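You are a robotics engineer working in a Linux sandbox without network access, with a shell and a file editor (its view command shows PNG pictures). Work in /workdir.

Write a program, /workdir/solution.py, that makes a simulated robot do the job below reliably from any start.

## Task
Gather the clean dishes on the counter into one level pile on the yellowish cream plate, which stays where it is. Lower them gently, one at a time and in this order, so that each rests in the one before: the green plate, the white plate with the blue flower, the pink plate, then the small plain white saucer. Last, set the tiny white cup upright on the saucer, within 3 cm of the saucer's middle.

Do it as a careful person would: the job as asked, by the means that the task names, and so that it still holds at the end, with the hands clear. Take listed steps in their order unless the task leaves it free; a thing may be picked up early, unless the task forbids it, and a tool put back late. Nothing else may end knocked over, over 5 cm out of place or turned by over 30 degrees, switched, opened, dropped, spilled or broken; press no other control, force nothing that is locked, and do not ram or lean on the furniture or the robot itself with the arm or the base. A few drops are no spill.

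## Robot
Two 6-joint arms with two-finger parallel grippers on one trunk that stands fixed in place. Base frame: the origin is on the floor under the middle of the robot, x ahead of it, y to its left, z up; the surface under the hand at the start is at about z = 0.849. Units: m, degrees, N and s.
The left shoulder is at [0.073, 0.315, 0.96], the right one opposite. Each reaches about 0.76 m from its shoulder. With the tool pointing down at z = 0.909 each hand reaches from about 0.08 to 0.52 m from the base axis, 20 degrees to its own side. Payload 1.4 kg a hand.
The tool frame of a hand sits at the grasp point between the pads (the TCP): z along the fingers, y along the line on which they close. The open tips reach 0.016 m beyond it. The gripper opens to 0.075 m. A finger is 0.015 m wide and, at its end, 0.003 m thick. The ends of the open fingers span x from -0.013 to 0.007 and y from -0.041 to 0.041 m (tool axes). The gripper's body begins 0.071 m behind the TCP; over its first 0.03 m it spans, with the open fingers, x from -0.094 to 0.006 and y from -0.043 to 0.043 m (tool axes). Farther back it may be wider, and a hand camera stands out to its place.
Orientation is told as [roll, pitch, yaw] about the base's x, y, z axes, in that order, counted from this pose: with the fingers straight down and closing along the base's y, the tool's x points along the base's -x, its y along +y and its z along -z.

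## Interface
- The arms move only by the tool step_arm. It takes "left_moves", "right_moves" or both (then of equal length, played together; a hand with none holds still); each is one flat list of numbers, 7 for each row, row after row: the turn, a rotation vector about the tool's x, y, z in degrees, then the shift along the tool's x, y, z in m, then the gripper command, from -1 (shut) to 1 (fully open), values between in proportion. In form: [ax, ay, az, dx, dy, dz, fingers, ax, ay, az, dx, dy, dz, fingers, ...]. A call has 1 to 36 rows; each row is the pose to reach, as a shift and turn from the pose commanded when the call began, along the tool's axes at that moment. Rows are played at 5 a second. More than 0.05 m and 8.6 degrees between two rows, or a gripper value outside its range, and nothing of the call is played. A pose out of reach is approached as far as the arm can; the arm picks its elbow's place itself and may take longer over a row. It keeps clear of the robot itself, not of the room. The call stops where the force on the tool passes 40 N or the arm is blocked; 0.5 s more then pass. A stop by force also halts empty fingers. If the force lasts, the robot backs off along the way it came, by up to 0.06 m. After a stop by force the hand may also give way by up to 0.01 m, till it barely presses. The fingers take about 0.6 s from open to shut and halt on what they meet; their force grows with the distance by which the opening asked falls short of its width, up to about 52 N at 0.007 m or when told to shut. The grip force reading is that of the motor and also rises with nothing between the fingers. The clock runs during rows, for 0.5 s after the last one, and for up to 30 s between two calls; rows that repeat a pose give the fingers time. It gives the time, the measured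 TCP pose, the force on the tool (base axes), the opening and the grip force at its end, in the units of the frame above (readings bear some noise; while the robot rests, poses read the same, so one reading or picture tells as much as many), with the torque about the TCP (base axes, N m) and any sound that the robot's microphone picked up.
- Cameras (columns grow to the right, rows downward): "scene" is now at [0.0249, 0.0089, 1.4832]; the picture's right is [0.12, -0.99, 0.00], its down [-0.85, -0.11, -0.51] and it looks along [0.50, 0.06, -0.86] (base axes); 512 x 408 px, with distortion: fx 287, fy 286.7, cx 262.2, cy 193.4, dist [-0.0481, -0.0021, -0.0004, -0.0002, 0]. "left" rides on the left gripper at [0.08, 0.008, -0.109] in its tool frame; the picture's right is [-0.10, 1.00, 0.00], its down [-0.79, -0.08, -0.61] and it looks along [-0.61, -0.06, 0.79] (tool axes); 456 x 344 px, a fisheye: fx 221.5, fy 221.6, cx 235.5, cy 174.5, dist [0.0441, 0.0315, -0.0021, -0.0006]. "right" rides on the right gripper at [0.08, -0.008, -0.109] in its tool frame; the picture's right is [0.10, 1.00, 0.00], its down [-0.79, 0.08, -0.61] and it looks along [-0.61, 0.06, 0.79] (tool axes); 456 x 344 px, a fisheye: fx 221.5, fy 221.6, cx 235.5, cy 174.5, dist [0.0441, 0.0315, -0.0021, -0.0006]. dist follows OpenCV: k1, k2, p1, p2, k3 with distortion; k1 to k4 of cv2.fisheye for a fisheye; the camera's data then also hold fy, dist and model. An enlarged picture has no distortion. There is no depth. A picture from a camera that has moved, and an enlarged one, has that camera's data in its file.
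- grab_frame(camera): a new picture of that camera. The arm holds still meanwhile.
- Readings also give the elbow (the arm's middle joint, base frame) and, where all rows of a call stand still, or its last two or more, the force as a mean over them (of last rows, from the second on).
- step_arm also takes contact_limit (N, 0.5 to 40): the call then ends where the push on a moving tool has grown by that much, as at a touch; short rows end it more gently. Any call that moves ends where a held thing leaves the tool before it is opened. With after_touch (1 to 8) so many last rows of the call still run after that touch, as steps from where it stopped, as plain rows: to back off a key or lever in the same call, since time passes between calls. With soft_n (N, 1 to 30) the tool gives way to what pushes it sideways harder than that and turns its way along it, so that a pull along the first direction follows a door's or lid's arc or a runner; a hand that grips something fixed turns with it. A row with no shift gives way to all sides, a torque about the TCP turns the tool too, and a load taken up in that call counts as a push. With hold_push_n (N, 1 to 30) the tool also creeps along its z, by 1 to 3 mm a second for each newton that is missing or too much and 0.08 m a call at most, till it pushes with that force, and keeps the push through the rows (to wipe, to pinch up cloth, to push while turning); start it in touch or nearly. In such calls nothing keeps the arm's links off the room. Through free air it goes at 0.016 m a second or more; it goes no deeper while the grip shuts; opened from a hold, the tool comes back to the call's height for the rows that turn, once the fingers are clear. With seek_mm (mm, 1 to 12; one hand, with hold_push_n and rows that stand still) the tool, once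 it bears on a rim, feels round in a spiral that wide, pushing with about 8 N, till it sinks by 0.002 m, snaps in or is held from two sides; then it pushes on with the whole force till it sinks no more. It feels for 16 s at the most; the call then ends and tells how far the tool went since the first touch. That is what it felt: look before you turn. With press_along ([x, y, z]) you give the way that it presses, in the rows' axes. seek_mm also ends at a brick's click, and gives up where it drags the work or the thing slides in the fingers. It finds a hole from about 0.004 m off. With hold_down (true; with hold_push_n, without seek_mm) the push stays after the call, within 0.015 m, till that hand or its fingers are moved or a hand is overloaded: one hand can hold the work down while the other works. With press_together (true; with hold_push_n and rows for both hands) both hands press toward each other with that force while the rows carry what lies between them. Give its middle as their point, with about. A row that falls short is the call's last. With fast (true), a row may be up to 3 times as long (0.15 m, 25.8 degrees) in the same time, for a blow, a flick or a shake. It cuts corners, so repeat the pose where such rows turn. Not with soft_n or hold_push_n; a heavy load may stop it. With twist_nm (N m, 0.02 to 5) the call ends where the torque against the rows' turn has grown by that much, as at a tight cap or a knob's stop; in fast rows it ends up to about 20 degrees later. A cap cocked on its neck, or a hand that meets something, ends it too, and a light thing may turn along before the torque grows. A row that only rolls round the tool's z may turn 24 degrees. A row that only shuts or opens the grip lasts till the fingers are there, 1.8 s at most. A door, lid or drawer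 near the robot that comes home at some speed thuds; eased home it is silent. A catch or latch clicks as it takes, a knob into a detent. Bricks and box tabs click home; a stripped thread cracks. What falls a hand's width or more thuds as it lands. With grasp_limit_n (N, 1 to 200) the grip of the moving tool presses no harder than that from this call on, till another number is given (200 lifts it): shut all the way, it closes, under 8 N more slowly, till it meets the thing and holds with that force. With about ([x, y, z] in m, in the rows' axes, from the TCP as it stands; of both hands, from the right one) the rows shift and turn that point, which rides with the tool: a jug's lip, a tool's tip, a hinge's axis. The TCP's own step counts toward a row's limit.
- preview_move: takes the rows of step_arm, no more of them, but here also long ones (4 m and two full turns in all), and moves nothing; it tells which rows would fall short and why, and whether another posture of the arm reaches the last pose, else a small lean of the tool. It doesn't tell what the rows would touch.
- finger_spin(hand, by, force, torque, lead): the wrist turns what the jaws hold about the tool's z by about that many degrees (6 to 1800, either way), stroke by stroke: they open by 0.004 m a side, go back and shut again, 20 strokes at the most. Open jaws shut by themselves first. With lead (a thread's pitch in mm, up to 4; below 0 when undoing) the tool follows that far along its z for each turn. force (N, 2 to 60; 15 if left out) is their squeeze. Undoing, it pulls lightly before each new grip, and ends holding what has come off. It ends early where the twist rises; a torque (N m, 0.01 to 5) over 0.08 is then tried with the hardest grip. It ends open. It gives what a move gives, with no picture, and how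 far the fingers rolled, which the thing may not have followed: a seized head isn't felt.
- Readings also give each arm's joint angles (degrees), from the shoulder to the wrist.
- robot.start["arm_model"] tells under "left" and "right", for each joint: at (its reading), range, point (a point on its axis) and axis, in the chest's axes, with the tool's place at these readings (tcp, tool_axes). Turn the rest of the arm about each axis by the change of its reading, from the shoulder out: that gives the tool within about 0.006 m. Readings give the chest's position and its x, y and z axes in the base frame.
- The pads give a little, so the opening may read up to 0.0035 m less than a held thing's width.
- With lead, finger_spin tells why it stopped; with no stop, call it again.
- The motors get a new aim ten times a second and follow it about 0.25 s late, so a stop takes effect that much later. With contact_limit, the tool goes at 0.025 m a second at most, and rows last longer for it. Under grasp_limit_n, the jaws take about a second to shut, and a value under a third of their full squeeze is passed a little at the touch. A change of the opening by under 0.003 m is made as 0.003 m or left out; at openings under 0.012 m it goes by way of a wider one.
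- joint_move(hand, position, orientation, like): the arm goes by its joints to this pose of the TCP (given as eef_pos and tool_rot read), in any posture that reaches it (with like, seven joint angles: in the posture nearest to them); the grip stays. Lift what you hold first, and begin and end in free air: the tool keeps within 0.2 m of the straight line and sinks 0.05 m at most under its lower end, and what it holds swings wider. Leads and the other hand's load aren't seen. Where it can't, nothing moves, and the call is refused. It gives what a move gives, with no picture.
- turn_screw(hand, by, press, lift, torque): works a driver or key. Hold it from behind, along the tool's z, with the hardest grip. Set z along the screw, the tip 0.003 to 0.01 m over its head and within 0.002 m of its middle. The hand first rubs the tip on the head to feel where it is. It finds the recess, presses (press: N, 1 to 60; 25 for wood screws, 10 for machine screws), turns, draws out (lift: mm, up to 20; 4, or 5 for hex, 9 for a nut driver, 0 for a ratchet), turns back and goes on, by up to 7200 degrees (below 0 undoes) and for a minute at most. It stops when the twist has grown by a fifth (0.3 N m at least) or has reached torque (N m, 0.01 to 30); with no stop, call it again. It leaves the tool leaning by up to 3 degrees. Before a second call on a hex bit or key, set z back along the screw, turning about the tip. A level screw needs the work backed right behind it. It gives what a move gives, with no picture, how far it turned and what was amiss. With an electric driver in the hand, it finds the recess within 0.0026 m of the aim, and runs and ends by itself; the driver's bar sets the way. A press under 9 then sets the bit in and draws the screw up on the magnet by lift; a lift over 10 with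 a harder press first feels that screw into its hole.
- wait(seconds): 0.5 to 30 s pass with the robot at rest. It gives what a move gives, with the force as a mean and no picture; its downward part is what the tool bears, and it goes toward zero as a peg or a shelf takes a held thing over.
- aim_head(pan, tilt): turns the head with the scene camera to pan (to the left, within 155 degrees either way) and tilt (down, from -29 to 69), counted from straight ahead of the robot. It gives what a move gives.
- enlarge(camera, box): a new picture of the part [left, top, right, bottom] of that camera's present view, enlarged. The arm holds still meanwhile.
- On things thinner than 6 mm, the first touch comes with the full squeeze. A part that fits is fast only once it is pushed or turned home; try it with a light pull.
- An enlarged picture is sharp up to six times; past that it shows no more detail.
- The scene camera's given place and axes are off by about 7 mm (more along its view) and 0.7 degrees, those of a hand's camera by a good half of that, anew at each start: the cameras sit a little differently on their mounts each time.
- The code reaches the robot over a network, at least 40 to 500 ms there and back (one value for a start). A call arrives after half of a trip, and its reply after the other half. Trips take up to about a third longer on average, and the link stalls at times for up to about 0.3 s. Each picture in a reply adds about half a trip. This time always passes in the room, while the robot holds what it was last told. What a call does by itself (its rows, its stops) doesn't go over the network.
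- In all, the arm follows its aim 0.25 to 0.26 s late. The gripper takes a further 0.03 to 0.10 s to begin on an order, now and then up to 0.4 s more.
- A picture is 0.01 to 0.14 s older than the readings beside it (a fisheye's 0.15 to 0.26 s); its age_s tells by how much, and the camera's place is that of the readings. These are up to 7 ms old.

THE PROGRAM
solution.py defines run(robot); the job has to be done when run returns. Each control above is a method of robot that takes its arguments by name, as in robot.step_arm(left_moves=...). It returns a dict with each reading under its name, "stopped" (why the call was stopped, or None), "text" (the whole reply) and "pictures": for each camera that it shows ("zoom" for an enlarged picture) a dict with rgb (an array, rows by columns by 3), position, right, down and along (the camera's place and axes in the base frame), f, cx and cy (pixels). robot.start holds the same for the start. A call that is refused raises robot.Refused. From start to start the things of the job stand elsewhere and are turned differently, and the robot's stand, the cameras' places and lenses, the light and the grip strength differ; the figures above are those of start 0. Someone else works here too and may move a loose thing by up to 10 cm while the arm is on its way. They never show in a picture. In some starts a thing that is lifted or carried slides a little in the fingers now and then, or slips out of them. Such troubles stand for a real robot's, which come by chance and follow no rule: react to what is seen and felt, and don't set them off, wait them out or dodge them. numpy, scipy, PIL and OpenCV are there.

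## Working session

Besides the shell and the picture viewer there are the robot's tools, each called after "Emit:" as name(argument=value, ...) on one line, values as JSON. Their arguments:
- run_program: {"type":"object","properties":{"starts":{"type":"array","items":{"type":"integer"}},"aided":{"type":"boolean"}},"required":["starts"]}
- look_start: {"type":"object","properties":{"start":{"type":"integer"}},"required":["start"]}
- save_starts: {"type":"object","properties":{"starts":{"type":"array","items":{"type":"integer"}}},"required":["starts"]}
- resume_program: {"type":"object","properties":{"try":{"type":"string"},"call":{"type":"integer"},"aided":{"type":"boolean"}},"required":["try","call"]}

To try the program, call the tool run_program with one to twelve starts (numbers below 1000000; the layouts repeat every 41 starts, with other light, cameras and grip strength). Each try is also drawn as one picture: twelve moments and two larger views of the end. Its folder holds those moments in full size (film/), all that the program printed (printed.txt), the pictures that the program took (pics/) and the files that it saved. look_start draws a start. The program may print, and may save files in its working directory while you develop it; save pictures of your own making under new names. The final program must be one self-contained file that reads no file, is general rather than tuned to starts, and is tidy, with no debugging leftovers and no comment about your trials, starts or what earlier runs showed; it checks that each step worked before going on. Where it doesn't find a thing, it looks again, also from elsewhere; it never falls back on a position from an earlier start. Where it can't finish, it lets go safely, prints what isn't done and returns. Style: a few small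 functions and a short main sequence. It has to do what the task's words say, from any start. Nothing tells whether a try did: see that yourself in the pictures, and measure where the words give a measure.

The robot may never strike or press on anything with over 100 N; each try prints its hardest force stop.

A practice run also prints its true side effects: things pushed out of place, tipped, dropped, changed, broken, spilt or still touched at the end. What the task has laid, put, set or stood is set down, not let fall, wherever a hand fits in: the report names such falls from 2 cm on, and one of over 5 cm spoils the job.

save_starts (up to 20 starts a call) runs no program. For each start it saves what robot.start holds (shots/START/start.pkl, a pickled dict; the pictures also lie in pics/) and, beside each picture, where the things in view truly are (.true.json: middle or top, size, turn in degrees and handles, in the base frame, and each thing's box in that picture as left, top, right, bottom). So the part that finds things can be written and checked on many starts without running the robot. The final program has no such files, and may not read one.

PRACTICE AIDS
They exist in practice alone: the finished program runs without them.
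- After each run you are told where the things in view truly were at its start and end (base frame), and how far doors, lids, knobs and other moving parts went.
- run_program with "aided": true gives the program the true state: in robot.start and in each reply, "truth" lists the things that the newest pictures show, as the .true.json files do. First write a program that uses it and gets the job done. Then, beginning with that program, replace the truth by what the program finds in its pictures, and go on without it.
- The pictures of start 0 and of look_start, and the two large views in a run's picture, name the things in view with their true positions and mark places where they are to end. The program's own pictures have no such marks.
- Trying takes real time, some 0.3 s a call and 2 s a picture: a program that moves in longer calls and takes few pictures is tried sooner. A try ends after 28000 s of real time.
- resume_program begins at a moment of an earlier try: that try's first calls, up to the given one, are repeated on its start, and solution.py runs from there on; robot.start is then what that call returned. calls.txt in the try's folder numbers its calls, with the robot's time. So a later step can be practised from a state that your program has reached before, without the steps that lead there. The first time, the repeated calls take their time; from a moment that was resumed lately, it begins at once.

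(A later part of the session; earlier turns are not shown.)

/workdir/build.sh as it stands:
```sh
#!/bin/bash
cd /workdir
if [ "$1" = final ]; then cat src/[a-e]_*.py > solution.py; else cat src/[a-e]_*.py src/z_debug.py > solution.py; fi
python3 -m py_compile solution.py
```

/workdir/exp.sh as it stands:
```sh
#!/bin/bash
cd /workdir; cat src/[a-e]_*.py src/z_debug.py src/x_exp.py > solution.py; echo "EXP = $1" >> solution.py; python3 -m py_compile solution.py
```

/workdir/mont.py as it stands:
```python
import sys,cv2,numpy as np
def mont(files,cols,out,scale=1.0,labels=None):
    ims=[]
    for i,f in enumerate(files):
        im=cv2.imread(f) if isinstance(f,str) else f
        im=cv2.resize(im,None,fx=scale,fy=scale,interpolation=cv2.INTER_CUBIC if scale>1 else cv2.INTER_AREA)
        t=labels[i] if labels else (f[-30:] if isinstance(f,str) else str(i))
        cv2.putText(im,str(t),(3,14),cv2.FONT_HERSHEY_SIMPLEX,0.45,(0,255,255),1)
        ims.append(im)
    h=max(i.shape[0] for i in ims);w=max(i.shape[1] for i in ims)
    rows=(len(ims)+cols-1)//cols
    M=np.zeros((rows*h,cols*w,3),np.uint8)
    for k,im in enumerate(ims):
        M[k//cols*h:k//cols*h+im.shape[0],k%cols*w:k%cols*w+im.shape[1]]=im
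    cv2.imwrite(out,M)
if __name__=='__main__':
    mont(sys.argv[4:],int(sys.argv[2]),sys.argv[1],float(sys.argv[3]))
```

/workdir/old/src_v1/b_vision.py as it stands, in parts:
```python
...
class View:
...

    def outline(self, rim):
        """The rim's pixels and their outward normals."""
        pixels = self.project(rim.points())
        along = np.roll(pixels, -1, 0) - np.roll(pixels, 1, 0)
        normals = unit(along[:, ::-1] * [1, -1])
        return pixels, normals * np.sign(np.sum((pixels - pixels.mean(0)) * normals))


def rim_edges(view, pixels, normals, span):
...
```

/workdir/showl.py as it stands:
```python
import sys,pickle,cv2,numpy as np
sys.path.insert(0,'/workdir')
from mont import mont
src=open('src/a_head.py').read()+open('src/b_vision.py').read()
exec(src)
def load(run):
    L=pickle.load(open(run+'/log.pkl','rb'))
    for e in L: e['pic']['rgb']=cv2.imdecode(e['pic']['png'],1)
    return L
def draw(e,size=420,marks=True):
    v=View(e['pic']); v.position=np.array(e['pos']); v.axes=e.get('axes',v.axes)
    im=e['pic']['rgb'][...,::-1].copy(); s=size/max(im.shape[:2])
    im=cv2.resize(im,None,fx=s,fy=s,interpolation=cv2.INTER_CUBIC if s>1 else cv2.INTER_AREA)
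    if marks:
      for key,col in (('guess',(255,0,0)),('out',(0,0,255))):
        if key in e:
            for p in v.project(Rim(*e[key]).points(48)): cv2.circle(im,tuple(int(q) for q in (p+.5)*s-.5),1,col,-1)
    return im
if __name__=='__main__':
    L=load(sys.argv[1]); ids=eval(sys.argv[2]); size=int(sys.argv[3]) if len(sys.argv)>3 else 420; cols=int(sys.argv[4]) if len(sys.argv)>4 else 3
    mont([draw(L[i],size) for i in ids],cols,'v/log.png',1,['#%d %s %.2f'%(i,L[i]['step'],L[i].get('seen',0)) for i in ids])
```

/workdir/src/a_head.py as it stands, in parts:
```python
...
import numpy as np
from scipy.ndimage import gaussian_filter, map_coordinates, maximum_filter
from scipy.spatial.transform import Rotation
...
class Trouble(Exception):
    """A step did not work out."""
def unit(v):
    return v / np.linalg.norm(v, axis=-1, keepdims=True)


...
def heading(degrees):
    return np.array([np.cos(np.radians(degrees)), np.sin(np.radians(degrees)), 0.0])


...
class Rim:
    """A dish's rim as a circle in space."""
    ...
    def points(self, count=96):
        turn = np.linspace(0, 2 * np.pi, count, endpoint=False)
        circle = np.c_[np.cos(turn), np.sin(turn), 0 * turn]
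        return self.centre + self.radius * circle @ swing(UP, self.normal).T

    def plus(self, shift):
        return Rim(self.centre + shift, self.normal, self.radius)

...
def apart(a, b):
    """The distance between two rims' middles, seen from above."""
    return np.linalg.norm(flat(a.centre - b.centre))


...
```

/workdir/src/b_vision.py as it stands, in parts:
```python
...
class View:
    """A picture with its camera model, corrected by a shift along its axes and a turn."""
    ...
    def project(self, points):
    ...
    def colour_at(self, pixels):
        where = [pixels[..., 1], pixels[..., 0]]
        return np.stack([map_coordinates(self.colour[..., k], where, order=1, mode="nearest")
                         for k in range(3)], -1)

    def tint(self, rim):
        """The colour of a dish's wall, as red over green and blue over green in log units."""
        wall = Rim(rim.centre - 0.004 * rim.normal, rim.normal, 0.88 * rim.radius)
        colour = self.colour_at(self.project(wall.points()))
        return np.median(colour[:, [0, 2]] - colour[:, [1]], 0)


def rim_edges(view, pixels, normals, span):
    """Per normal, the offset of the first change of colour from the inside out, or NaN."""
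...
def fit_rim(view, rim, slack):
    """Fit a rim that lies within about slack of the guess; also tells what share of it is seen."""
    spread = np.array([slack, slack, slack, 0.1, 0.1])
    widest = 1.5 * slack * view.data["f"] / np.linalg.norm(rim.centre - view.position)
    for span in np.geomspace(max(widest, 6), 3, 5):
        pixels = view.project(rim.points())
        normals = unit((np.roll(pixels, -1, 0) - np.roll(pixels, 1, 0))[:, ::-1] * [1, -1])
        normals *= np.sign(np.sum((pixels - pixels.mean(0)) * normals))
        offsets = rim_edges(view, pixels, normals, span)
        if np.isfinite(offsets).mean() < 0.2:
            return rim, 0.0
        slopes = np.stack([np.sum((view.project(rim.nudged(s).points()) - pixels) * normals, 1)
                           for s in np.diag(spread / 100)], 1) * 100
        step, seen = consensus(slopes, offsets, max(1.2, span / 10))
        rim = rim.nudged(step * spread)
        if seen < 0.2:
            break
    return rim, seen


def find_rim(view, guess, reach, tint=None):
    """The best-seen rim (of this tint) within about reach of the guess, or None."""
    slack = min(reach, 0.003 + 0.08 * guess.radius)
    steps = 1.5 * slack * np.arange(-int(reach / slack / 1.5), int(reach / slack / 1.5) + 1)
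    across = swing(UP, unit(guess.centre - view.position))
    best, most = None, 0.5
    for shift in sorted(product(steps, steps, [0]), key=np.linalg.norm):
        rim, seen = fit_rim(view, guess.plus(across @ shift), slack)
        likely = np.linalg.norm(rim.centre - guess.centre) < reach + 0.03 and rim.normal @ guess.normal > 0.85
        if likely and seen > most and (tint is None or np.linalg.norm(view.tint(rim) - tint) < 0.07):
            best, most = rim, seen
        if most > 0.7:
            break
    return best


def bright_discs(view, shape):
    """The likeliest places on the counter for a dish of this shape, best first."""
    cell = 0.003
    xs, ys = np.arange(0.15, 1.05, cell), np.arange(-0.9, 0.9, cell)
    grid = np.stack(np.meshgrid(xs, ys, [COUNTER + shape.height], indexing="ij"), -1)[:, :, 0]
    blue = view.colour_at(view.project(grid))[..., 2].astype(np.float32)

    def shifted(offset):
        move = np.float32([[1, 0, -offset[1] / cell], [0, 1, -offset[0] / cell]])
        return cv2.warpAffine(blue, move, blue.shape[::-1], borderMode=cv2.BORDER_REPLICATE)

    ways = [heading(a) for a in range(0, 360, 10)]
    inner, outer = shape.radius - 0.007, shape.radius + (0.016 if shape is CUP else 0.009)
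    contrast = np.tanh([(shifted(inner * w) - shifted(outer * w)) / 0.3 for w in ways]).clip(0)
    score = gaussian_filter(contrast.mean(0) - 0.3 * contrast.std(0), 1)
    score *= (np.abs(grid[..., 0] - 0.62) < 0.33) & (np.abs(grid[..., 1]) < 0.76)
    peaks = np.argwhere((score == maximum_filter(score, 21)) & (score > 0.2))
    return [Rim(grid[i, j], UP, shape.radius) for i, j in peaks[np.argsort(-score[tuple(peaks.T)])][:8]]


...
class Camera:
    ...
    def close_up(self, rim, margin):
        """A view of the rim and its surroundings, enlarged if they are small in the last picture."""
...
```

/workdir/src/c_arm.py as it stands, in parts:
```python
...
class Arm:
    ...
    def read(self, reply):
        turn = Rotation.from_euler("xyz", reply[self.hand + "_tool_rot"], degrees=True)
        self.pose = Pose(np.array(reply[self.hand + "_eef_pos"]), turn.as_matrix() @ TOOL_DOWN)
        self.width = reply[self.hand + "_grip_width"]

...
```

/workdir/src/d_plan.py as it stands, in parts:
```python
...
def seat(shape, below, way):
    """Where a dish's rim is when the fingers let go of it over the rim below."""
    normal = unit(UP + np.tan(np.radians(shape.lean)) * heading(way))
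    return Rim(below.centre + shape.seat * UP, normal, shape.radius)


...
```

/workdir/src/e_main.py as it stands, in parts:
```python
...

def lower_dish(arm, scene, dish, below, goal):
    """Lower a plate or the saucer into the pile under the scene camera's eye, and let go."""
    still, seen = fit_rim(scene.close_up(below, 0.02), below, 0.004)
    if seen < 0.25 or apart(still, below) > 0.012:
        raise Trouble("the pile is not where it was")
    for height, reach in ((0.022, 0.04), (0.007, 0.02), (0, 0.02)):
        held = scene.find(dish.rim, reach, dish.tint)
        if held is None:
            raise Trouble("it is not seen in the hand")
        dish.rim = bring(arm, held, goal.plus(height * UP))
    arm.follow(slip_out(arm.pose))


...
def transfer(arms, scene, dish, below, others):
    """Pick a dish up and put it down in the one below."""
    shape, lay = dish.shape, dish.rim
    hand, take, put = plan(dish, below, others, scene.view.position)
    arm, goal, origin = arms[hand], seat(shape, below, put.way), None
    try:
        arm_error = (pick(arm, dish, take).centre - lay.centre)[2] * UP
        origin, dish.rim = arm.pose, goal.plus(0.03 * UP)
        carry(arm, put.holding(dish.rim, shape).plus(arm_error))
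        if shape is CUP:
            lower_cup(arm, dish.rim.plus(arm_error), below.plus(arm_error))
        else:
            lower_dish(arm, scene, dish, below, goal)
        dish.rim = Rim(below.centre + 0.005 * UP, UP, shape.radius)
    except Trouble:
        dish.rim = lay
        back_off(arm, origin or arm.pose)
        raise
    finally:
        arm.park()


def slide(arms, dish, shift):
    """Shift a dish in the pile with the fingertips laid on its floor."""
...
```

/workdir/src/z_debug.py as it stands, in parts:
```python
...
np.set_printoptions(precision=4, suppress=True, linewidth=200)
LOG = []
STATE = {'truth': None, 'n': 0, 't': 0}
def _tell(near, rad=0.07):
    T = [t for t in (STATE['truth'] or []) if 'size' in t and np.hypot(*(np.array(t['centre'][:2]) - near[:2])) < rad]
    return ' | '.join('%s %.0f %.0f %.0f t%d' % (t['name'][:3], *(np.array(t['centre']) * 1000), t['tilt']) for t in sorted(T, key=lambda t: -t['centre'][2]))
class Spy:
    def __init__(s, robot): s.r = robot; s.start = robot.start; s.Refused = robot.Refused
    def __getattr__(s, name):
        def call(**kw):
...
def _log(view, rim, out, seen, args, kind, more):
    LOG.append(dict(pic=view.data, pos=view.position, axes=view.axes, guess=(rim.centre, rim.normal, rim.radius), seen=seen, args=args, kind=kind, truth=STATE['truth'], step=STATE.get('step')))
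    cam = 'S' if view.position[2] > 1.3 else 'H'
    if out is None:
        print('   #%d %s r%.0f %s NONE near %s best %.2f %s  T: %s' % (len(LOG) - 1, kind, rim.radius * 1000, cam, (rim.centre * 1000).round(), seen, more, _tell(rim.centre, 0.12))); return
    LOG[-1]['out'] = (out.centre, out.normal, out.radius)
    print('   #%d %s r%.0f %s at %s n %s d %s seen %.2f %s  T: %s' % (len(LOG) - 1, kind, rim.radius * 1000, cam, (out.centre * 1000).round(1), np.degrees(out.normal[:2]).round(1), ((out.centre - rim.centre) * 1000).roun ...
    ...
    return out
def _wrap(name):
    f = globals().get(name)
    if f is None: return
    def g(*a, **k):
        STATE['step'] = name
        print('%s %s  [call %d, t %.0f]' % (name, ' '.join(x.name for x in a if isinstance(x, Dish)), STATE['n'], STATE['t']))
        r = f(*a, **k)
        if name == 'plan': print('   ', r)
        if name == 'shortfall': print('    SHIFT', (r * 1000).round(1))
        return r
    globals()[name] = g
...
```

```bash
cd /workdir && python3 showl.py runs/009_start2 "[79,81,82]" 450 3 && cp v/log.png v/a.png && python3 showl.py runs/009_start0 "[16,36,48]" 450 3 && python3 mont.py v/b.png 1 1 v/a.png v/log.png
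```

```text
(no output)
```

View /workdir/v/b.png

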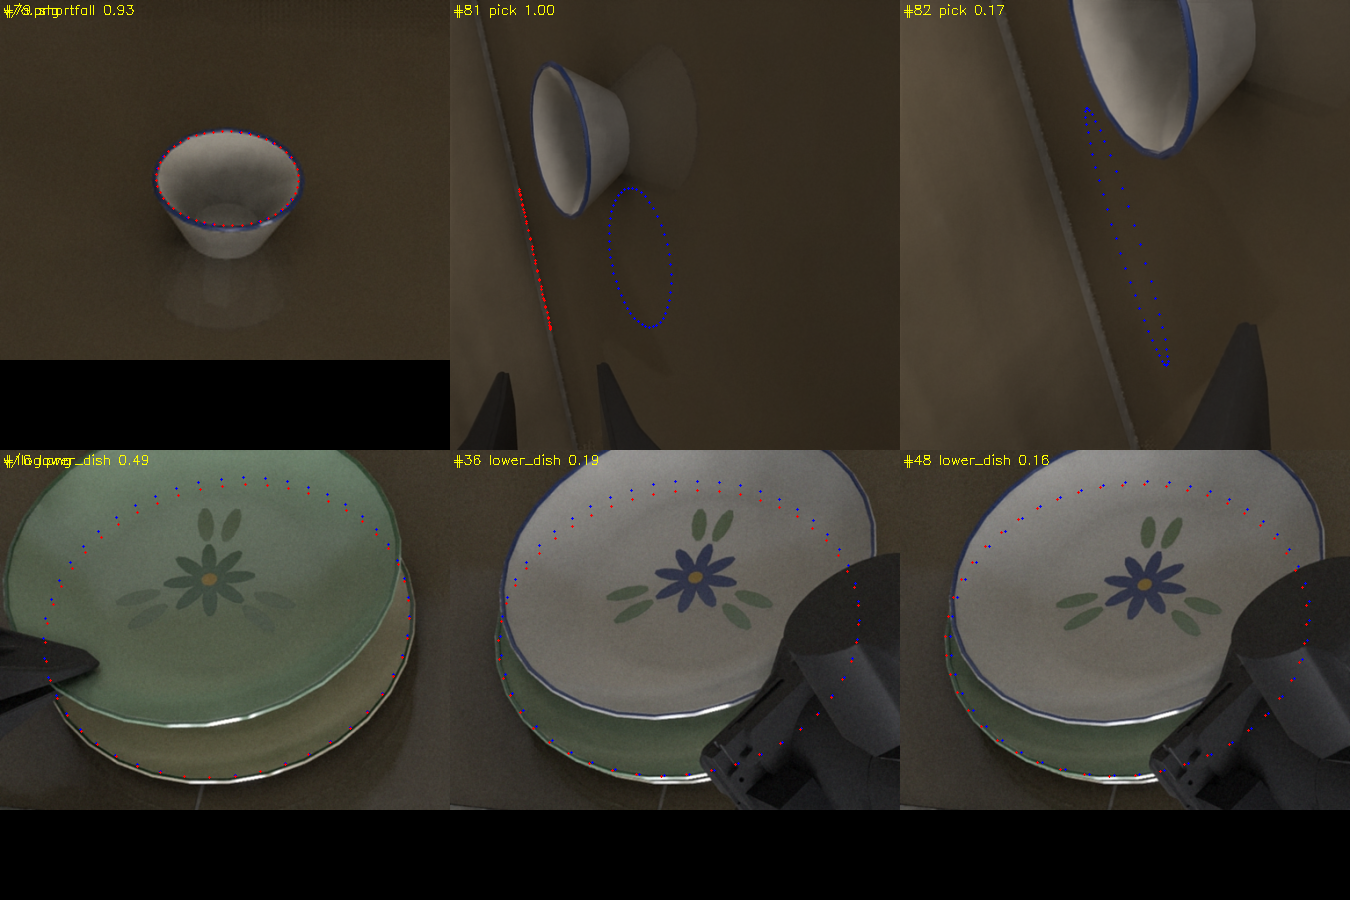

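```bash
cd /workdir && ls -l --time-style=full-iso runs/009_start*/printed.txt && python3 - <<'E'
s=open('src/b_vision.py').read()
s=s.replace('''    def tint(self, rim):''','''    def outline(self, rim):
        """A rim's pixels, their outward normals, and the pixels to a metre there."""
        pixels = self.project(rim.points())
        normals = unit((np.roll(pixels, -1, 0) - np.roll(pixels, 1, 0))[:, ::-1] * [1, -1])
        normals *= np.sign(np.sum((pixels - pixels.mean(0)) * normals))
        return pixels, normals, self.data["f"] / np.linalg.norm(rim.centre - self.position)

    def tint(self, rim):''')
s=s.replace('''    widest = 1.5 * slack * view.data["f"] / np.linalg.norm(rim.centre - view.position)
    for span in np.geomspace(max(widest, 6), 3, 5):
        pixels = view.project(rim.points())
        normals = unit((np.roll(pixels, -1, 0) - np.roll(pixels, 1, 0))[:, ::-1] * [1, -1])
        normals *= np.sign(np.sum((pixels - pixels.mean(0)) * normals))
''','''    for span in np.geomspace(max(1.5 * slack * view.outline(rim)[2], 6), 3, 5):
        pixels, normals, _ = view.outline(rim)
''')
s=s.replace('''        likely = np.linalg.norm(rim.centre - guess.centre) < reach + 0.03 and rim.normal @ guess.normal > 0.85
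''','''        likely = (np.linalg.norm(rim.centre - guess.centre) < reach + 0.03 and rim.normal @ guess.normal > 0.85
                  and rim.normal @ unit(view.position - rim.centre) > 0.15)
''')
s=s.replace('''def bright_discs(''','''def peeps_out(view, rim):
    """Whether a partly hidden rim still shows where it was: an eighth of it, in one piece."""
    pixels, normals, scale = view.outline(rim)
    edges = np.isfinite(rim_edges(view, pixels, normals, 0.003 * scale))
    return uniform_filter1d(1.0 * edges, len(edges) // 8, mode="wrap").max() > 0.9


def bright_discs(''')
open('src/b_vision.py','w').write(s)
s=open('src/a_head.py').read()
s=s.replace("map_coordinates, maximum_filter","map_coordinates, maximum_filter, uniform_filter1d")
open('src/a_head.py','w').write(s)
s=open('src/e_main.py').read()
s=s.replace('''    still, seen = fit_rim(scene.close_up(below, 0.02), below, 0.004)
    if seen < 0.25 or apart(still, below) > 0.012:
''','''    if not peeps_out(scene.close_up(below, 0.02), below):
''')
open('src/e_main.py','w').write(s)
s=open('src/z_debug.py').read()
s=s.replace("def _wrap(name):","""_po = peeps_out
def peeps_out(view, rim):
    r = _po(view, rim); _log(view, rim, rim, float(r), (), 'peep', ''); return r
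def _wrap(name):""")
open('src/z_debug.py','w').write(s)
E
cat > t_peep.py <<'E'
from showl import *
import glob
rng=np.random.default_rng(0)
def sc(view,rim):
    pixels, normals, scale = view.outline(rim)
    edges = np.isfinite(rim_edges(view, pixels, normals, 0.003 * scale))
    return [round(float(uniform_filter1d(1.0 * edges, n, mode="wrap").max()),2) for n in (12,16,20)]
for r in sorted(glob.glob(sys.argv[1])):
    for i,e in enumerate(load(r)):
        if e.get('kind') in('fit','peep'):
            v=View(e['pic']); v.position=e['pos']; v.axes=e['axes']; g=Rim(*e['guess'])
            f=np.array([sc(v,g.plus(rng.uniform(.02,.05)*heading(a))) for a in range(0,360,15)])
            print(r,i,sc(v,g),'false',(f>0.9).mean(0).round(2))
E
python3 t_peep.py "runs/009_*"
```

```text
-rw-r--r-- 1 agent agent 23112 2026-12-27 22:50:23.323310199 +0000 runs/009_start0/printed.txt
-rw-r--r-- 1 agent agent 18899 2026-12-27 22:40:04.503902682 +0000 runs/009_start2/printed.txt
-rw-r--r-- 1 agent agent 17982 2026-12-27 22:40:00.867902549 +0000 runs/009_start3/printed.txt
-rw-r--r-- 1 agent agent 17851 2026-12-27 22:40:38.967903942 +0000 runs/009_start5/printed.txt
runs/009_start0 16 [1.0, 1.0, 1.0] false [0.29 0.12 0.  ]
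runs/009_start0 36 [1.0, 1.0, 1.0] false [0.5  0.17 0.08]
runs/009_start0 48 [1.0, 1.0, 1.0] false [0.38 0.08 0.  ]
runs/009_start0 60 [1.0, 1.0, 1.0] false [0.25 0.08 0.08]
runs/009_start0 72 [1.0, 1.0, 1.0] false [0.38 0.12 0.  ]
runs/009_start0 84 [1.0, 1.0, 1.0] false [0.42 0.21 0.12]
runs/009_start0 96 [1.0, 1.0, 1.0] false [0.46 0.17 0.04]
runs/009_start0 108 [1.0, 1.0, 1.0] false [0.46 0.21 0.17]
runs/009_start0 120 [1.0, 1.0, 1.0] false [0.38 0.17 0.08]
runs/009_start2 16 [1.0, 1.0, 1.0] false [0.33 0.04 0.  ]
runs/009_start2 36 [1.0, 1.0, 1.0] false [0.38 0.08 0.08]
runs/009_start2 54 [1.0, 1.0, 1.0] false [0.12 0.04 0.  ]
runs/009_start2 70 [1.0, 1.0, 1.0] false [0.38 0.25 0.17]
runs/009_start3 16 [1.0, 1.0, 1.0] false [0.42 0.17 0.17]
runs/009_start3 36 [1.0, 1.0, 1.0] false [0.62 0.42 0.21]
runs/009_start3 54 [1.0, 1.0, 1.0] false [0.54 0.21 0.17]
runs/009_start3 70 [1.0, 1.0, 1.0] false [0.54 0.42 0.29]
runs/009_start5 16 [1.0, 1.0, 1.0] false [0.17 0.08 0.08]
runs/009_start5 36 [1.0, 1.0, 1.0] false [0.42 0.12 0.08]
runs/009_start5 54 [1.0, 1.0, 1.0] false [0.46 0.25 0.04]
runs/009_start5 70 [1.0, 1.0, 1.0] false [0.5  0.17 0.12]
```

```bash
cd /workdir && python3 - <<'E'
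s=open('src/b_vision.py').read()
a=s.index('def peeps_out'); b=s.index('def bright_discs')
s=s[:a]+'''def unmoved(then, now, rim):
    """Whether a partly hidden rim is where it was: an eighth of it looks the same in both views."""
    pixels, normals, scale = now.outline(rim)
    line = pixels[:, None] + np.linspace(-0.006, 0.006, 25)[:, None] * scale * normals[:, None]
    profiles = [view.colour_at(line).mean(-1) for view in (then, now)]
    a, b = (unit(profile - profile.mean(1, keepdims=True) + 1e-6) for profile in profiles)
    return uniform_filter1d(np.sum(a * b, 1), len(pixels) // 8, mode="wrap").max() > 0.75


'''+s[b:]
open('src/b_vision.py','w').write(s)
s=open('src/e_main.py').read()
s=s.replace('''def lower_dish(arm, scene, dish, below, goal):''','''def lower_dish(arm, scene, dish, goal):''')
s=s.replace('''    if not peeps_out(scene.close_up(below, 0.02), below):
        raise Trouble("the pile is not where it was")
''','')
s=s.replace('''    arm, goal, origin = arms[hand], seat(shape, below, put.way), None
''','''    arm, goal, origin = arms[hand], seat(shape, below, put.way), None
    pile = scene.close_up(below, 0.02)
''')
s=s.replace('''        else:
            lower_dish(arm, scene, dish, below, goal)
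''','''        elif unmoved(pile, scene.close_up(below, 0.02), below):
            lower_dish(arm, scene, dish, goal)
        else:
            raise Trouble("the pile is not where it was")
''')
open('src/e_main.py','w').write(s)
s=open('src/z_debug.py').read()
s=s.replace("""_po = peeps_out
def peeps_out(view, rim):
    r = _po(view, rim); _log(view, rim, rim, float(r), (), 'peep', ''); return r
""","""_po = unmoved
def unmoved(then, now, rim):
    pixels, normals, scale = now.outline(rim)
    line = pixels[:, None] + np.linspace(-0.006, 0.006, 25)[:, None] * scale * normals[:, None]
    a, b = (unit(p - p.mean(1, keepdims=True) + 1e-6) for p in [view.colour_at(line).mean(-1) for view in (then, now)])
    _log(now, rim, rim, uniform_filter1d(np.sum(a * b, 1), len(pixels) // 8, mode="wrap").max(), (), 'peep', ''); return _po(then, now, rim)
""")
s=s.replace("""    finally:
        done = {}""","""    finally:
        print('\\n' * 3 + '.' * 2000)
        print('SUMMARY', ' || '.join(NOTES))
        done = {}""")
s=s.replace("LOG = []\n","""LOG = []
NOTES = []
_print = print
def print(*a, **k):
    t = ' '.join(str(x) for x in a)
    if t.startswith(('The ', 'Not ', 'Done', '   STOPPED', 'slide', 'draw_closer')): NOTES.append(t.strip()[:150])
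    _print(*a, **k)
""")
s=s.replace("print('\\n' * 3 + '.' * 2000)","print('\\n' + ' ' * 3000)")
open('src/z_debug.py','w').write(s)
E
./build.sh
```

```text
(no output)
```

Emit:
run_program(starts=[0,4,6,7,8,10,11,12,13,14,15,16], aided=true)

```text
start 0: the program ran to its end; ended at 244 s after 272 calls; force stops 0; side effects: none; picture: runs/010_start0/film.png
truly, at the start (base frame, m): melamine plate middle [0.425, 0.537, 0.861], turned 153.0 degrees; melamine plate middle [0.432, 0.204, 0.861], turned 114.0 degrees; melamine plate middle [0.499, -0.057, 0.861], turned -173.0 degrees; melamine plate middle [0.478, -0.288, 0.861], turned 1.0 degrees; lime saucer middle [0.68, 0.337, 0.861], turned 51.0 degrees; custard cup middle [0.675, 0.131, 0.861], turned -172.0 degrees; hot water pot switch middle [0.605, -0.492, 0.879], turned to -10.0 degrees (shut -10.0, open 10.0)
truly, at the end (base frame, m): melamine plate middle [0.434, 0.205, 0.866], turned 105.0 degrees; melamine plate middle [0.433, 0.204, 0.861], turned 114.0 degrees; melamine plate middle [0.432, 0.203, 0.871], turned -142.0 degrees; melamine plate middle [0.429, 0.201, 0.876], turned 7.0 degrees; lime saucer middle [0.43, 0.2, 0.881], turned 7.0 degrees; custard cup middle [0.43, 0.201, 0.885], turned -177.0 degrees; water jug middle [0.461, -0.714, 0.934], turned 140.0 degrees; hot water pot switch middle [0.605, -0.492, 0.879], turned to -10.0 degrees (shut -10.0, open 10.0); mango piece middle [0.444, -0.884, 0.865], turned -90.0 degrees; mango piece middle [0.476, -0.884, 0.865], turned -76.0 degrees; mango dish middle [0.46, -0.9, 0.862], turned -90.0 degrees; hot water pot middle [0.68, -0.51, 0.974], turned -90.0 degrees; mango piece middle [0.444, -0.916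, 0.865], turned -83.0 degrees; hot water pot lid middle [0.709, -0.51, 1.115], turned to -0.0 degrees (shut 0.0, open 80.0)
truly, parts that move: hot water pot switch turns from -10 (shut) to 10 (open) degrees: -10 at the start, -10 to -10 on the way, -10 at the end; hot water pot lid turns from 0 (shut) to 80 (open) degrees: -0 at the start, -0 to -0 on the way, -0 at the end
                                                                                                                                                                                                                                                                                                                                                                                                                                                                                                                                                                                                                                                                                                                                                                                                                                                                                                                                                                                                                                                                                                                                                                                                                                                                                                                                                                                                                                                                                                                                                                                                                                                                                                                                                                                                                                                                                                                                                                                                                                                                                                 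                                                                                                                                                                                                                                                                                                                                                                                                                             
SUMMARY Done: the dishes are piled and the cup stands on the saucer.

start 4: the program ran to its end; ended at 349 s after 309 calls; force stops 0; side effects: none; picture: runs/010_start4/film.png
truly, at the start (base frame, m): melamine plate middle [0.422, 0.431, 0.861], turned 100.0 degrees; melamine plate middle [0.422, 0.146, 0.861], turned 41.0 degrees; melamine plate middle [0.428, -0.113, 0.861], turned -87.0 degrees; melamine plate middle [0.46, -0.33, 0.861], turned 0.0 degrees; lime saucer middle [0.689, 0.339, 0.861], turned -75.0 degrees; custard cup middle [0.766, 0.091, 0.861], turned 87.0 degrees; hot water pot switch middle [0.605, -0.542, 0.879], turned to -10.0 degrees (shut -10.0, open 10.0)
truly, at the end (base frame, m): melamine plate middle [0.421, 0.145, 0.866], turned 63.0 degrees; melamine plate middle [0.423, 0.145, 0.861], turned 41.0 degrees; melamine plate middle [0.419, 0.146, 0.871], turned -46.0 degrees; melamine plate middle [0.418, 0.142, 0.877], turned 1.0 degrees; lime saucer middle [0.417, 0.139, 0.882], turned -108.0 degrees; custard cup middle [0.858, 0.073, 0.861], turned 86.0 degrees; water jug middle [0.461, -0.764, 0.934], turned 140.0 degrees; hot water pot switch middle [0.605, -0.542, 0.879], turned to -10.0 degrees (shut -10.0, open 10.0)
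truly, parts that move: hot water pot switch turns from -10 (shut) to 10 (open) degrees: -10 at the start, -10 to -10 on the way, -10 at the end; narrow cupboard door turns from 0 (shut) to 105 (open) degrees: 0 at the start, 0 to 0 on the way, 0 at the end
                                                                                                                                                                                                                                                                                                                                                                                                                                                                                                                                                                                                                                                                                                                                                                                                                                                                                                                                                                                                                                                                                                                                                                                                                                                                                                                                                                                                                                                                                                                                                                                                                                                                                                                                                                                                                                                                                                                                                                                                            
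SUMMARY STOPPED stopped in row 10 (left hand): the held thing left the tool; the commanded pose is now the measured one [call 153] || The pink plate: stopped in row 10 (left hand): the held thing left the tool; the commanded pose is now the measured one || The cup: a dish is not where it was || The cup: no hand reaches it || The cup: no hand reaches it || The cup: no hand reaches it || The cup: no hand reaches it || The cup: no hand reaches it || The cup: no hand reaches it || The cup: no hand reaches it || Not piled: cup (the cup does not rest in the saucer).

start 6: the program ran to its end; ended at 321 s after 294 calls; force stops 1, the hardest at 44 N; side effects: none; picture: runs/010_start6/film.png
truly, at the start (base frame, m): melamine plate middle [0.458, 0.414, 0.861], turned 135.0 degrees; melamine plate middle [0.491, 0.144, 0.861], turned 96.0 degrees; melamine plate middle [0.545, -0.129, 0.861], turned 149.0 degrees; melamine plate middle [0.467, -0.448, 0.861], turned 85.0 degrees; lime saucer middle [0.757, 0.292, 0.861], turned 165.0 degrees; custard cup middle [0.732, -0.115, 0.861], turned 73.0 degrees; hot water pot switch middle [0.655, -0.592, 0.879], turned to -10.0 degrees (shut -10.0, open 10.0)
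truly, at the end (base frame, m): melamine plate middle [0.486, 0.143, 0.866], turned 119.0 degrees; melamine plate middle [0.491, 0.144, 0.861], turned 96.0 degrees; melamine plate middle [0.491, 0.142, 0.872], turned 175.0 degrees; melamine plate middle [0.492, 0.141, 0.878], turned 126.0 degrees; lime saucer middle [0.493, 0.14, 0.883], turned 144.0 degrees; custard cup middle [0.493, 0.139, 0.886], turned 108.0 degrees; water jug middle [0.511, -0.814, 0.934], turned 140.0 degrees; hot water pot switch middle [0.655, -0.592, 0.879], turned to -10.0 degrees (shut -10.0, open 10.0)
truly, parts that move: hot water pot switch turns from -10 (shut) to 10 (open) degrees: -10 at the start, -10 to -10 on the way, -10 at the end
                                                                                                                                                                                                                                                                                                                                                                                                                                                                                                                                                                                                                                                                                                                                                                                                                                                                                                                                                                                                                                                                                                                                                                                                                                                                                                                                                                                                                                                                                                                                                                                                                                                                                                                               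                                                                                                                                                                                                                                                                                                                                                                                                                                                                           
SUMMARY STOPPED stopped in row 9 (left hand): the force on the tool passed its limit at 44 N (the readings are from after the stop); the commanded pose is now || The green plate: stopped in row 9 (left hand): the force on the tool passed its limit at 44 N (the readings are from after the stop); the commanded po || Done: the dishes are piled and the cup stands on the saucer.

start 7: the program ran to its end; ended at 295 s after 269 calls; force stops 0; side effects: none; picture: runs/010_start7/film.png
truly, at the start (base frame, m): melamine plate middle [0.485, 0.383, 0.861], turned 90.0 degrees; melamine plate middle [0.389, 0.135, 0.861], turned -100.0 degrees; melamine plate middle [0.462, -0.176, 0.861], turned -34.0 degrees; melamine plate middle [0.484, -0.431, 0.861], turned 90.0 degrees; lime saucer middle [0.706, 0.25, 0.861], turned 64.0 degrees; custard cup middle [0.693, -0.025, 0.861], turned 166.0 degrees; hot water pot switch middle [0.605, -0.642, 0.879], turned to -10.0 degrees (shut -10.0, open 10.0); drainer cover middle [0.589, 0.828, 1.071], turned to -0.0 degrees (shut 0.0, open 112.0)
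truly, at the end (base frame, m): melamine plate middle [0.387, 0.135, 0.866], turned 42.0 degrees; melamine plate middle [0.389, 0.134, 0.861], turned -101.0 degrees; melamine plate middle [0.392, 0.134, 0.871], turned 38.0 degrees; melamine plate middle [0.395, 0.132, 0.877], turned 136.0 degrees; lime saucer middle [0.376, 0.135, 0.881], turned 12.0 degrees; custard cup middle [0.377, 0.135, 0.884], turned 165.0 degrees; hot water pot switch middle [0.605, -0.642, 0.879], turned to -10.0 degrees (shut -10.0, open 10.0); water jug middle [0.461, -0.864, 0.934], turned 140.0 degrees; drainer cover middle [0.589, 0.828, 1.071], turned to -0.0 degrees (shut 0.0, open 112.0)
truly, parts that move: hot water pot switch turns from -10 (shut) to 10 (open) degrees: -10 at the start, -10 to -10 on the way, -10 at the end; drainer cover turns from 0 (shut) to 112 (open) degrees: -0 at the start, -0 to -0 on the way, -0 at the end; hot water pot lid turns from 0 (shut) to 80 (open) degrees: -0 at the start, -0 to -0 on the way, -0 at the end; hot water pump plate slides from 0 (shut) to 22 (open) mm: -0 at the start, -0 to -0 on the way, -0 at the end
                                                                                                                                                                                                                                                                                                                                                                                                                                                                                                                                                                                                                                                                                                                                                                                                                                                                                                                                                                                                                                                                                                                                                                                                                                                                                     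                                                                                                                                                                                                                                                                                                                                                                                                                                                                                                                                                                                                                                                                                                                                                                                                                                                                                                                                                                                                                                                                                                                                                                                                                                         
SUMMARY Done: the dishes are piled and the cup stands on the saucer.

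start 8: the program ran to its end; ended at 287 s after 386 calls; force stops 0; side effects: plate tipped; airpot was pushed out of place; plate was pushed out of place; plate is still touched; plate is still touched; picture: runs/010_start8/film.png
truly, at the start (base frame, m): melamine plate middle [0.524, 0.39, 0.861], turned 110.0 degrees; melamine plate middle [0.448, 0.137, 0.861], turned -94.0 degrees; melamine plate middle [0.51, -0.1, 0.861], turned 0.0 degrees; melamine plate middle [0.561, -0.317, 0.861], turned -178.0 degrees; lime saucer middle [0.758, 0.168, 0.861], turned -23.0 degrees; custard cup middle [0.8, -0.06, 0.861], turned 2.0 degrees; hot water pot switch middle [0.655, -0.542, 0.879], turned to -10.0 degrees (shut -10.0, open 10.0); hot water pot middle [0.73, -0.56, 0.974], turned -90.0 degrees
truly, at the end (base frame, m): melamine plate middle [0.253, -0.616, 1.04], turned -115.0 degrees; melamine plate middle [0.259, -0.613, 1.041], turned 67.0 degrees; melamine plate middle [0.247, -0.616, 1.039], turned -81.0 degrees; melamine plate middle [0.242, -0.616, 1.036], turned 94.0 degrees; lime saucer middle [0.758, 0.168, 0.861], turned -23.0 degrees; custard cup middle [0.8, -0.06, 0.861], turned 2.0 degrees; water jug middle [0.511, -0.764, 0.934], turned 140.0 degrees
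truly, parts that move: hot water pot switch turns from -10 (shut) to 10 (open) degrees: -10 at the start, -10 to -10 on the way, -10 at the end; hot water pot lid turns from 0 (shut) to 80 (open) degrees: -0 at the start, -0 to -0 on the way, -0 at the end; hot water pump plate slides from 0 (shut) to 22 (open) mm: -0 at the start, -0 to -0 on the way, -0 at the end; blender dial turns from 0 (shut) to 120 (open) degrees: 0 at the start, 0 to 0 on the way, 0 at the end
                                                                                                                                                                                                                                                                                                                                                                                                                                                                                                                                                                                                                                                                                                                                                                                                                                                                                                                                                                                                                                                                                                                                                                                                                                                                                                                                                                                                                                                                                                                                                                                                                                                                                                                                                                                                                                                                                                                                          
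SUMMARY slide pink plate  [call 178, t 142] || The pink plate: the white plate is not to be seen || STOPPED stopped in row 6 (right hand): the arm was blocked (hand on something outside); the commanded pose is now the measured one [call 259] || The pink plate: stopped in row 6 (right hand): the arm was blocked (hand on something outside); the commanded pose is now the measured one || The pink plate: it is not to be seen || The pink plate: it is not to be seen || The pink plate: it is not to be seen || The pink plate: it is not to be seen || Not piled: pink plate, saucer, cup (the pink plate does not rest in the white plate).

start 10: the program ran to its end; ended at 309 s after 277 calls; force stops 0; side effects: none; picture: runs/010_start10/film.png
truly, at the start (base frame, m): melamine plate middle [0.408, 0.581, 0.861], turned -50.0 degrees; melamine plate middle [0.449, 0.284, 0.861], turned -172.0 degrees; melamine plate middle [0.513, -0.006, 0.861], turned -6.0 degrees; melamine plate middle [0.43, -0.257, 0.861], turned -179.0 degrees; lime saucer middle [0.692, 0.441, 0.861], turned 48.0 degrees; custard cup middle [0.786, 0.15, 0.861], turned 101.0 degrees; water jug middle [0.461, -0.664, 0.934], turned 140.0 degrees; hot water pot middle [0.68, -0.46, 0.974], turned -90.0 degrees
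truly, at the end (base frame, m): melamine plate middle [0.447, 0.287, 0.866], turned -101.0 degrees; melamine plate middle [0.448, 0.286, 0.861], turned -172.0 degrees; melamine plate middle [0.446, 0.286, 0.871], turned -22.0 degrees; melamine plate middle [0.451, 0.285, 0.876], turned -175.0 degrees; lime saucer middle [0.453, 0.283, 0.881], turned -1.0 degrees; custard cup middle [0.452, 0.286, 0.885], turned 107.0 degrees; water jug middle [0.461, -0.664, 0.934], turned 140.0 degrees; mango piece middle [0.444, -0.834, 0.865], turned -90.0 degrees; hot water pot switch middle [0.605, -0.442, 0.879], turned to -10.0 degrees (shut -10.0, open 10.0); mango piece middle [0.476, -0.834, 0.865], turned -76.0 degrees; mango dish middle [0.46, -0.85, 0.862], turned -90.0 degrees; mango piece middle [0.444, -0.866, 0.865], turned -83.0 degrees; mango piece middle [0.476, -0.866, 0.865], turned -69.0 degrees; hot water pot middle [0.68, -0.46, 0.974], turned -90.0 degrees
truly, parts that move: hot water pot switch turns from -10 (shut) to 10 (open) degrees: -10 at the start, -10 to -10 on the way, -10 at the end; pot cupboard left door turns from 0 (shut) to 105 (open) degrees: 0 at the start, 0 to 0 on the way, 0 at the end
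                                                                                                                                                                                                                                                                                                                                                                                                                                                                                                                                                                                                                                                                                                                                                                                                                                                                                                                                                                                                                                                                                                                                                                                                                                                                                                                                                                                                                                                                                                                                                                                                                                                                                                                                                                                                                                                                                                                                                                                                                                                                                                                                                                                                                                                                                                                                                                                                                                                                                                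                              
SUMMARY Done: the dishes are piled and the cup stands on the saucer.

start 11: the program ran to its end; ended at 310 s after 293 calls; force stops 0; side effects: none; picture: runs/010_start11/film.png
truly, at the start (base frame, m): melamine plate middle [0.571, 0.354, 0.861], turned -91.0 degrees; melamine plate middle [0.416, 0.077, 0.861], turned -177.0 degrees; melamine plate middle [0.391, -0.165, 0.861], turned 1.0 degrees; melamine plate middle [0.496, -0.42, 0.861], turned -83.0 degrees; lime saucer middle [0.752, 0.13, 0.861], turned 91.0 degrees; custard cup middle [0.625, -0.168, 0.861], turned -174.0 degrees; drainer cover middle [0.589, 0.828, 1.071], turned to -0.0 degrees (shut 0.0, open 112.0)
truly, at the end (base frame, m): melamine plate middle [0.419, 0.079, 0.866], turned -109.0 degrees; melamine plate middle [0.418, 0.077, 0.861], turned -177.0 degrees; melamine plate middle [0.419, 0.08, 0.871], turned -3.0 degrees; melamine plate middle [0.419, 0.08, 0.876], turned -39.0 degrees; lime saucer middle [0.422, 0.075, 0.881], turned 70.0 degrees; custard cup middle [0.421, 0.076, 0.884], turned -152.0 degrees; hot water pot switch middle [0.605, -0.642, 0.879], turned to -10.0 degrees (shut -10.0, open 10.0); water jug middle [0.461, -0.864, 0.934], turned 140.0 degrees; drainer cover middle [0.589, 0.828, 1.071], turned to -0.0 degrees (shut 0.0, open 112.0)
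truly, parts that move: drainer cover turns from 0 (shut) to 112 (open) degrees: -0 at the start, -0 to -0 on the way, -0 at the end; hot water pot switch turns from -10 (shut) to 10 (open) degrees: -10 at the start, -10 to -10 on the way, -10 at the end; hot water pot lid turns from 0 (shut) to 80 (open) degrees: -0 at the start, -0 to -0 on the way, -0 at the end; hot water pump plate slides from 0 (shut) to 22 (open) mm: -0 at the start, -0 to -0 on the way, -0 at the end
                                                                                                                                                                                                                                                                                                                                                                                                                                                                                                                                                                                                                                                                                                                                                                                                                                                                                                                                                                                                                                                                                                                                                                                                                                                                                                                                                                                                                                                                                                                                                                                                                                                                                                                                                                                                                                                                                                                                                                                                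                                                                                                                                                                                                                                                                                                                                                                                                                                                                                       
SUMMARY slide pink plate  [call 177, t 178] || Done: the dishes are piled and the cup stands on the saucer.

start 12: the program ran to its end; ended at 281 s after 265 calls; force stops 0; side effects: none; picture: runs/010_start12/film.png
truly, at the start (base frame, m): melamine plate middle [0.496, 0.418, 0.861], turned 2.0 degrees; melamine plate middle [0.413, 0.058, 0.861], turned 68.0 degrees; melamine plate middle [0.46, -0.2, 0.861], turned 0.0 degrees; melamine plate middle [0.424, -0.449, 0.861], turned -83.0 degrees; lime saucer middle [0.708, 0.177, 0.861], turned 118.0 degrees; custard cup middle [0.711, -0.044, 0.861], turned -151.0 degrees; drainer cover middle [0.589, 0.828, 1.071], turned to -0.0 degrees (shut 0.0, open 112.0)
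truly, at the end (base frame, m): melamine plate middle [0.413, 0.057, 0.866], turned -49.0 degrees; melamine plate middle [0.414, 0.057, 0.861], turned 68.0 degrees; melamine plate middle [0.415, 0.057, 0.871], turned 55.0 degrees; melamine plate middle [0.419, 0.058, 0.876], turned -46.0 degrees; lime saucer middle [0.422, 0.053, 0.881], turned 108.0 degrees; custard cup middle [0.421, 0.054, 0.885], turned -138.0 degrees; hot water pot switch middle [0.605, -0.642, 0.879], turned to -10.0 degrees (shut -10.0, open 10.0); water jug middle [0.461, -0.864, 0.934], turned 140.0 degrees; drainer cover middle [0.589, 0.828, 1.071], turned to -0.0 degrees (shut 0.0, open 112.0)
truly, parts that move: drainer cover turns from 0 (shut) to 112 (open) degrees: -0 at the start, -0 to -0 on the way, -0 at the end; hot water pot switch turns from -10 (shut) to 10 (open) degrees: -10 at the start, -10 to -10 on the way, -10 at the end; hot water pot lid turns from 0 (shut) to 80 (open) degrees: -0 at the start, -0 to -0 on the way, -0 at the end; hot water pump plate slides from 0 (shut) to 22 (open) mm: -0 at the start, -0 to -0 on the way, -0 at the end
                                                                                                                                                                                                                                                                                                                                                                                                                                                                                                                                                                                                                                                                                                                                                                                                                                                                                                                                                                                                                                                                                                                                                                                                                                                                                    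                                                                                                                                                                                                                                                                                                                                                                                                                                                                                                                                                                                                                                                                                                                                                                                                                                                                                                                                                                                                                                                                                                                                                                                                                                          
SUMMARY Done: the dishes are piled and the cup stands on the saucer.

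start 13: the program ran to its end; ended at 365 s after 288 calls; force stops 0; side effects: none; picture: runs/010_start13/film.png
truly, at the start (base frame, m): melamine plate middle [0.451, 0.444, 0.861], turned -82.0 degrees; melamine plate middle [0.413, 0.153, 0.861], turned -41.0 degrees; melamine plate middle [0.46, -0.1, 0.861], turned 0.0 degrees; melamine plate middle [0.44, -0.322, 0.861], turned -2.0 degrees; lime saucer middle [0.657, 0.38, 0.861], turned -176.0 degrees; custard cup middle [0.776, -0.032, 0.861], turned 145.0 degrees; hot water pot switch middle [0.605, -0.542, 0.879], turned to -10.0 degrees (shut -10.0, open 10.0); hot water pot middle [0.68, -0.56, 0.974], turned -90.0 degrees
truly, at the end (base frame, m): melamine plate middle [0.414, 0.156, 0.866], turned -128.0 degrees; melamine plate middle [0.413, 0.152, 0.861], turned -41.0 degrees; melamine plate middle [0.413, 0.157, 0.871], turned 52.0 degrees; melamine plate middle [0.412, 0.155, 0.876], turned 16.0 degrees; lime saucer middle [0.404, 0.158, 0.881], turned 119.0 degrees; custard cup middle [0.405, 0.161, 0.885], turned 173.0 degrees; water jug middle [0.461, -0.764, 0.934], turned 140.0 degrees; hot water pot switch middle [0.605, -0.542, 0.879], turned to -10.0 degrees (shut -10.0, open 10.0)
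truly, parts that move: hot water pot switch turns from -10 (shut) to 10 (open) degrees: -10 at the start, -10 to -10 on the way, -10 at the end; hot water pot lid turns from 0 (shut) to 80 (open) degrees: -0 at the start, -0 to -0 on the way, -0 at the end; hot water pump plate slides from 0 (shut) to 22 (open) mm: -0 at the start, -0 to -0 on the way, -0 at the end; pot cupboard left door turns from 0 (shut) to 105 (open) degrees: 0 at the start, 0 to 0 on the way, 0 at the end
                                                                                                                                                                                                                                                                                                                                                                                                                                                                                                                                                                                                                                                                                                                                                                                                                                                                                                                                                                                                                                                                                                                                                                                                                                                                                                                                                                                                                                                                                                                                                                                                                                                                                                                                                                                                                                                                                                                                                                                           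                                                                                                                                                                                                                                                                                                                                                                                                                                                                                                
SUMMARY slide saucer  [call 224, t 273] || Done: the dishes are piled and the cup stands on the saucer.

start 14: the program ran to its end; ended at 260 s after 266 calls; force stops 0; side effects: none; picture: runs/010_start14/film.png
truly, at the start (base frame, m): melamine plate middle [0.441, 0.435, 0.861], turned 56.0 degrees; melamine plate middle [0.408, 0.145, 0.861], turned 38.0 degrees; melamine plate middle [0.463, -0.113, 0.861], turned 89.0 degrees; melamine plate middle [0.46, -0.33, 0.861], turned 0.0 degrees; lime saucer middle [0.715, 0.25, 0.861], turned 87.0 degrees; custard cup middle [0.765, -0.001, 0.861], turned -29.0 degrees; hot water pot switch middle [0.605, -0.542, 0.879], turned to -10.0 degrees (shut -10.0, open 10.0)
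truly, at the end (base frame, m): melamine plate middle [0.407, 0.144, 0.866], turned 15.0 degrees; melamine plate middle [0.409, 0.144, 0.861], turned 39.0 degrees; melamine plate middle [0.41, 0.145, 0.872], turned 147.0 degrees; melamine plate middle [0.41, 0.142, 0.877], turned 9.0 degrees; lime saucer middle [0.41, 0.139, 0.882], turned 34.0 degrees; custard cup middle [0.414, 0.139, 0.885], turned -15.0 degrees; water jug middle [0.461, -0.764, 0.934], turned 140.0 degrees; hot water pot switch middle [0.605, -0.542, 0.879], turned to -10.0 degrees (shut -10.0, open 10.0)
truly, parts that move: hot water pot switch turns from -10 (shut) to 10 (open) degrees: -10 at the start, -10 to -10 on the way, -10 at the end; narrow cupboard door turns from 0 (shut) to 105 (open) degrees: 0 at the start, 0 to 0 on the way, 0 at the end; pot cupboard left door turns from 0 (shut) to 105 (open) degrees: 0 at the start, 0 to 0 on the way, 0 at the end
                                                                                                                                                                                                                                                                                                                                                                                                                                                                                                                                                                                                                                                                                                                                                                                                                                                                                                                                                                                                                                                                                                                                                                                                                                                                                                                                                                                                                                                                                                 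                                                                                                                                                                                                                                                                                                                                                                                                                                                                                                                                                                                                                                                                                                                                                                                                                                                                                                                                                                                                                             
SUMMARY Done: the dishes are piled and the cup stands on the saucer.

start 15: the program ran to its end; ended at 307 s after 270 calls; force stops 0; side effects: none; picture: runs/010_start15/film.png
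truly, at the start (base frame, m): melamine plate middle [0.458, 0.41, 0.861], turned 157.0 degrees; melamine plate middle [0.434, 0.045, 0.861], turned -9.0 degrees; melamine plate middle [0.513, -0.203, 0.861], turned -109.0 degrees; melamine plate middle [0.421, -0.464, 0.861], turned 81.0 degrees; lime saucer middle [0.71, 0.177, 0.861], turned -43.0 degrees; custard cup middle [0.78, -0.094, 0.861], turned 10.0 degrees; hot water pot switch middle [0.605, -0.642, 0.879], turned to -10.0 degrees (shut -10.0, open 10.0); drainer cover middle [0.589, 0.828, 1.071], turned to -0.0 degrees (shut 0.0, open 112.0)
truly, at the end (base frame, m): melamine plate middle [0.438, 0.044, 0.866], turned 140.0 degrees; melamine plate middle [0.436, 0.046, 0.861], turned -9.0 degrees; melamine plate middle [0.44, 0.046, 0.871], turned -55.0 degrees; melamine plate middle [0.442, 0.046, 0.877], turned 115.0 degrees; lime saucer middle [0.442, 0.045, 0.882], turned -61.0 degrees; custard cup middle [0.444, 0.048, 0.885], turned 24.0 degrees; hot water pot switch middle [0.605, -0.642, 0.879], turned to -10.0 degrees (shut -10.0, open 10.0); water jug middle [0.461, -0.864, 0.934], turned 140.0 degrees; drainer cover middle [0.589, 0.828, 1.071], turned to -0.0 degrees (shut 0.0, open 112.0)
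truly, parts that move: hot water pot switch turns from -10 (shut) to 10 (open) degrees: -10 at the start, -10 to -10 on the way, -10 at the end; drainer cover turns from 0 (shut) to 112 (open) degrees: -0 at the start, -0 to -0 on the way, -0 at the end; hot water pot lid turns from 0 (shut) to 80 (open) degrees: -0 at the start, -0 to -0 on the way, -0 at the end; hot water pump plate slides from 0 (shut) to 22 (open) mm: -0 at the start, -0 to -0 on the way, -0 at the end
                                                                                                                                                                                                                                                                                                                                                                                                                                                                                                                                                                                                                                                                                                                                                                                                                                                                                                                                                                                                                                                                                                                                                                                                                                                                                                                                                                                                                                                                                                                                                                                                                                                                                                                                                                                                                                                                                                                                                                                                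                                                                                                                                                                                                                                                                                                                                                                                                                                                                                                                              
SUMMARY Done: the dishes are piled and the cup stands on the saucer.

start 16: the program ran to its end; ended at 218 s after 276 calls; force stops 0; side effects: none; picture: runs/010_start16/film.png
truly, at the start (base frame, m): melamine plate middle [0.52, 0.458, 0.861], turned -177.0 degrees; melamine plate middle [0.486, 0.183, 0.861], turned -176.0 degrees; melamine plate middle [0.458, -0.097, 0.861], turned -70.0 degrees; melamine plate middle [0.44, -0.339, 0.861], turned 91.0 degrees; lime saucer middle [0.769, 0.244, 0.861], turned 155.0 degrees; custard cup middle [0.795, 0.054, 0.861], turned 41.0 degrees; hot water pot switch middle [0.655, -0.492, 0.879], turned to -10.0 degrees (shut -10.0, open 10.0)
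truly, at the end (base frame, m): melamine plate middle [0.484, 0.185, 0.866], turned 147.0 degrees; melamine plate middle [0.485, 0.184, 0.861], turned -176.0 degrees; melamine plate middle [0.482, 0.186, 0.871], turned -69.0 degrees; melamine plate middle [0.48, 0.185, 0.876], turned 107.0 degrees; lime saucer middle [0.483, 0.184, 0.881], turned 159.0 degrees; custard cup middle [0.485, 0.186, 0.884], turned 50.0 degrees; water jug middle [0.511, -0.714, 0.934], turned 140.0 degrees; hot water pot switch middle [0.655, -0.492, 0.879], turned to -10.0 degrees (shut -10.0, open 10.0); mango piece middle [0.494, -0.884, 0.865], turned -90.0 degrees
truly, parts that move: hot water pot switch turns from -10 (shut) to 10 (open) degrees: -10 at the start, -10 to -10 on the way, -10 at the end; narrow cupboard door turns from 0 (shut) to 105 (open) degrees: 0 at the start, 0 to 0 on the way, 0 at the end; pot cupboard left door turns from 0 (shut) to 105 (open) degrees: 0 at the start, 0 to 0 on the way, 0 at the end
                                                                                                                                                                                                                                                                                                                                                                                                                                                                                                                                                                                                                                                                                                                                                                                                                                                                                                                                                                                                                                                                                                                                                                                                                                                                                                                                                                                                                         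                                                                                                                                                                                                                                                                                                                                                                                                                                                                                                                                                                                                                                                                                                                                                                                                                                                                                                                                                                                                                                                                                                     
SUMMARY Done: the dishes are piled and the cup stands on the saucer.
```

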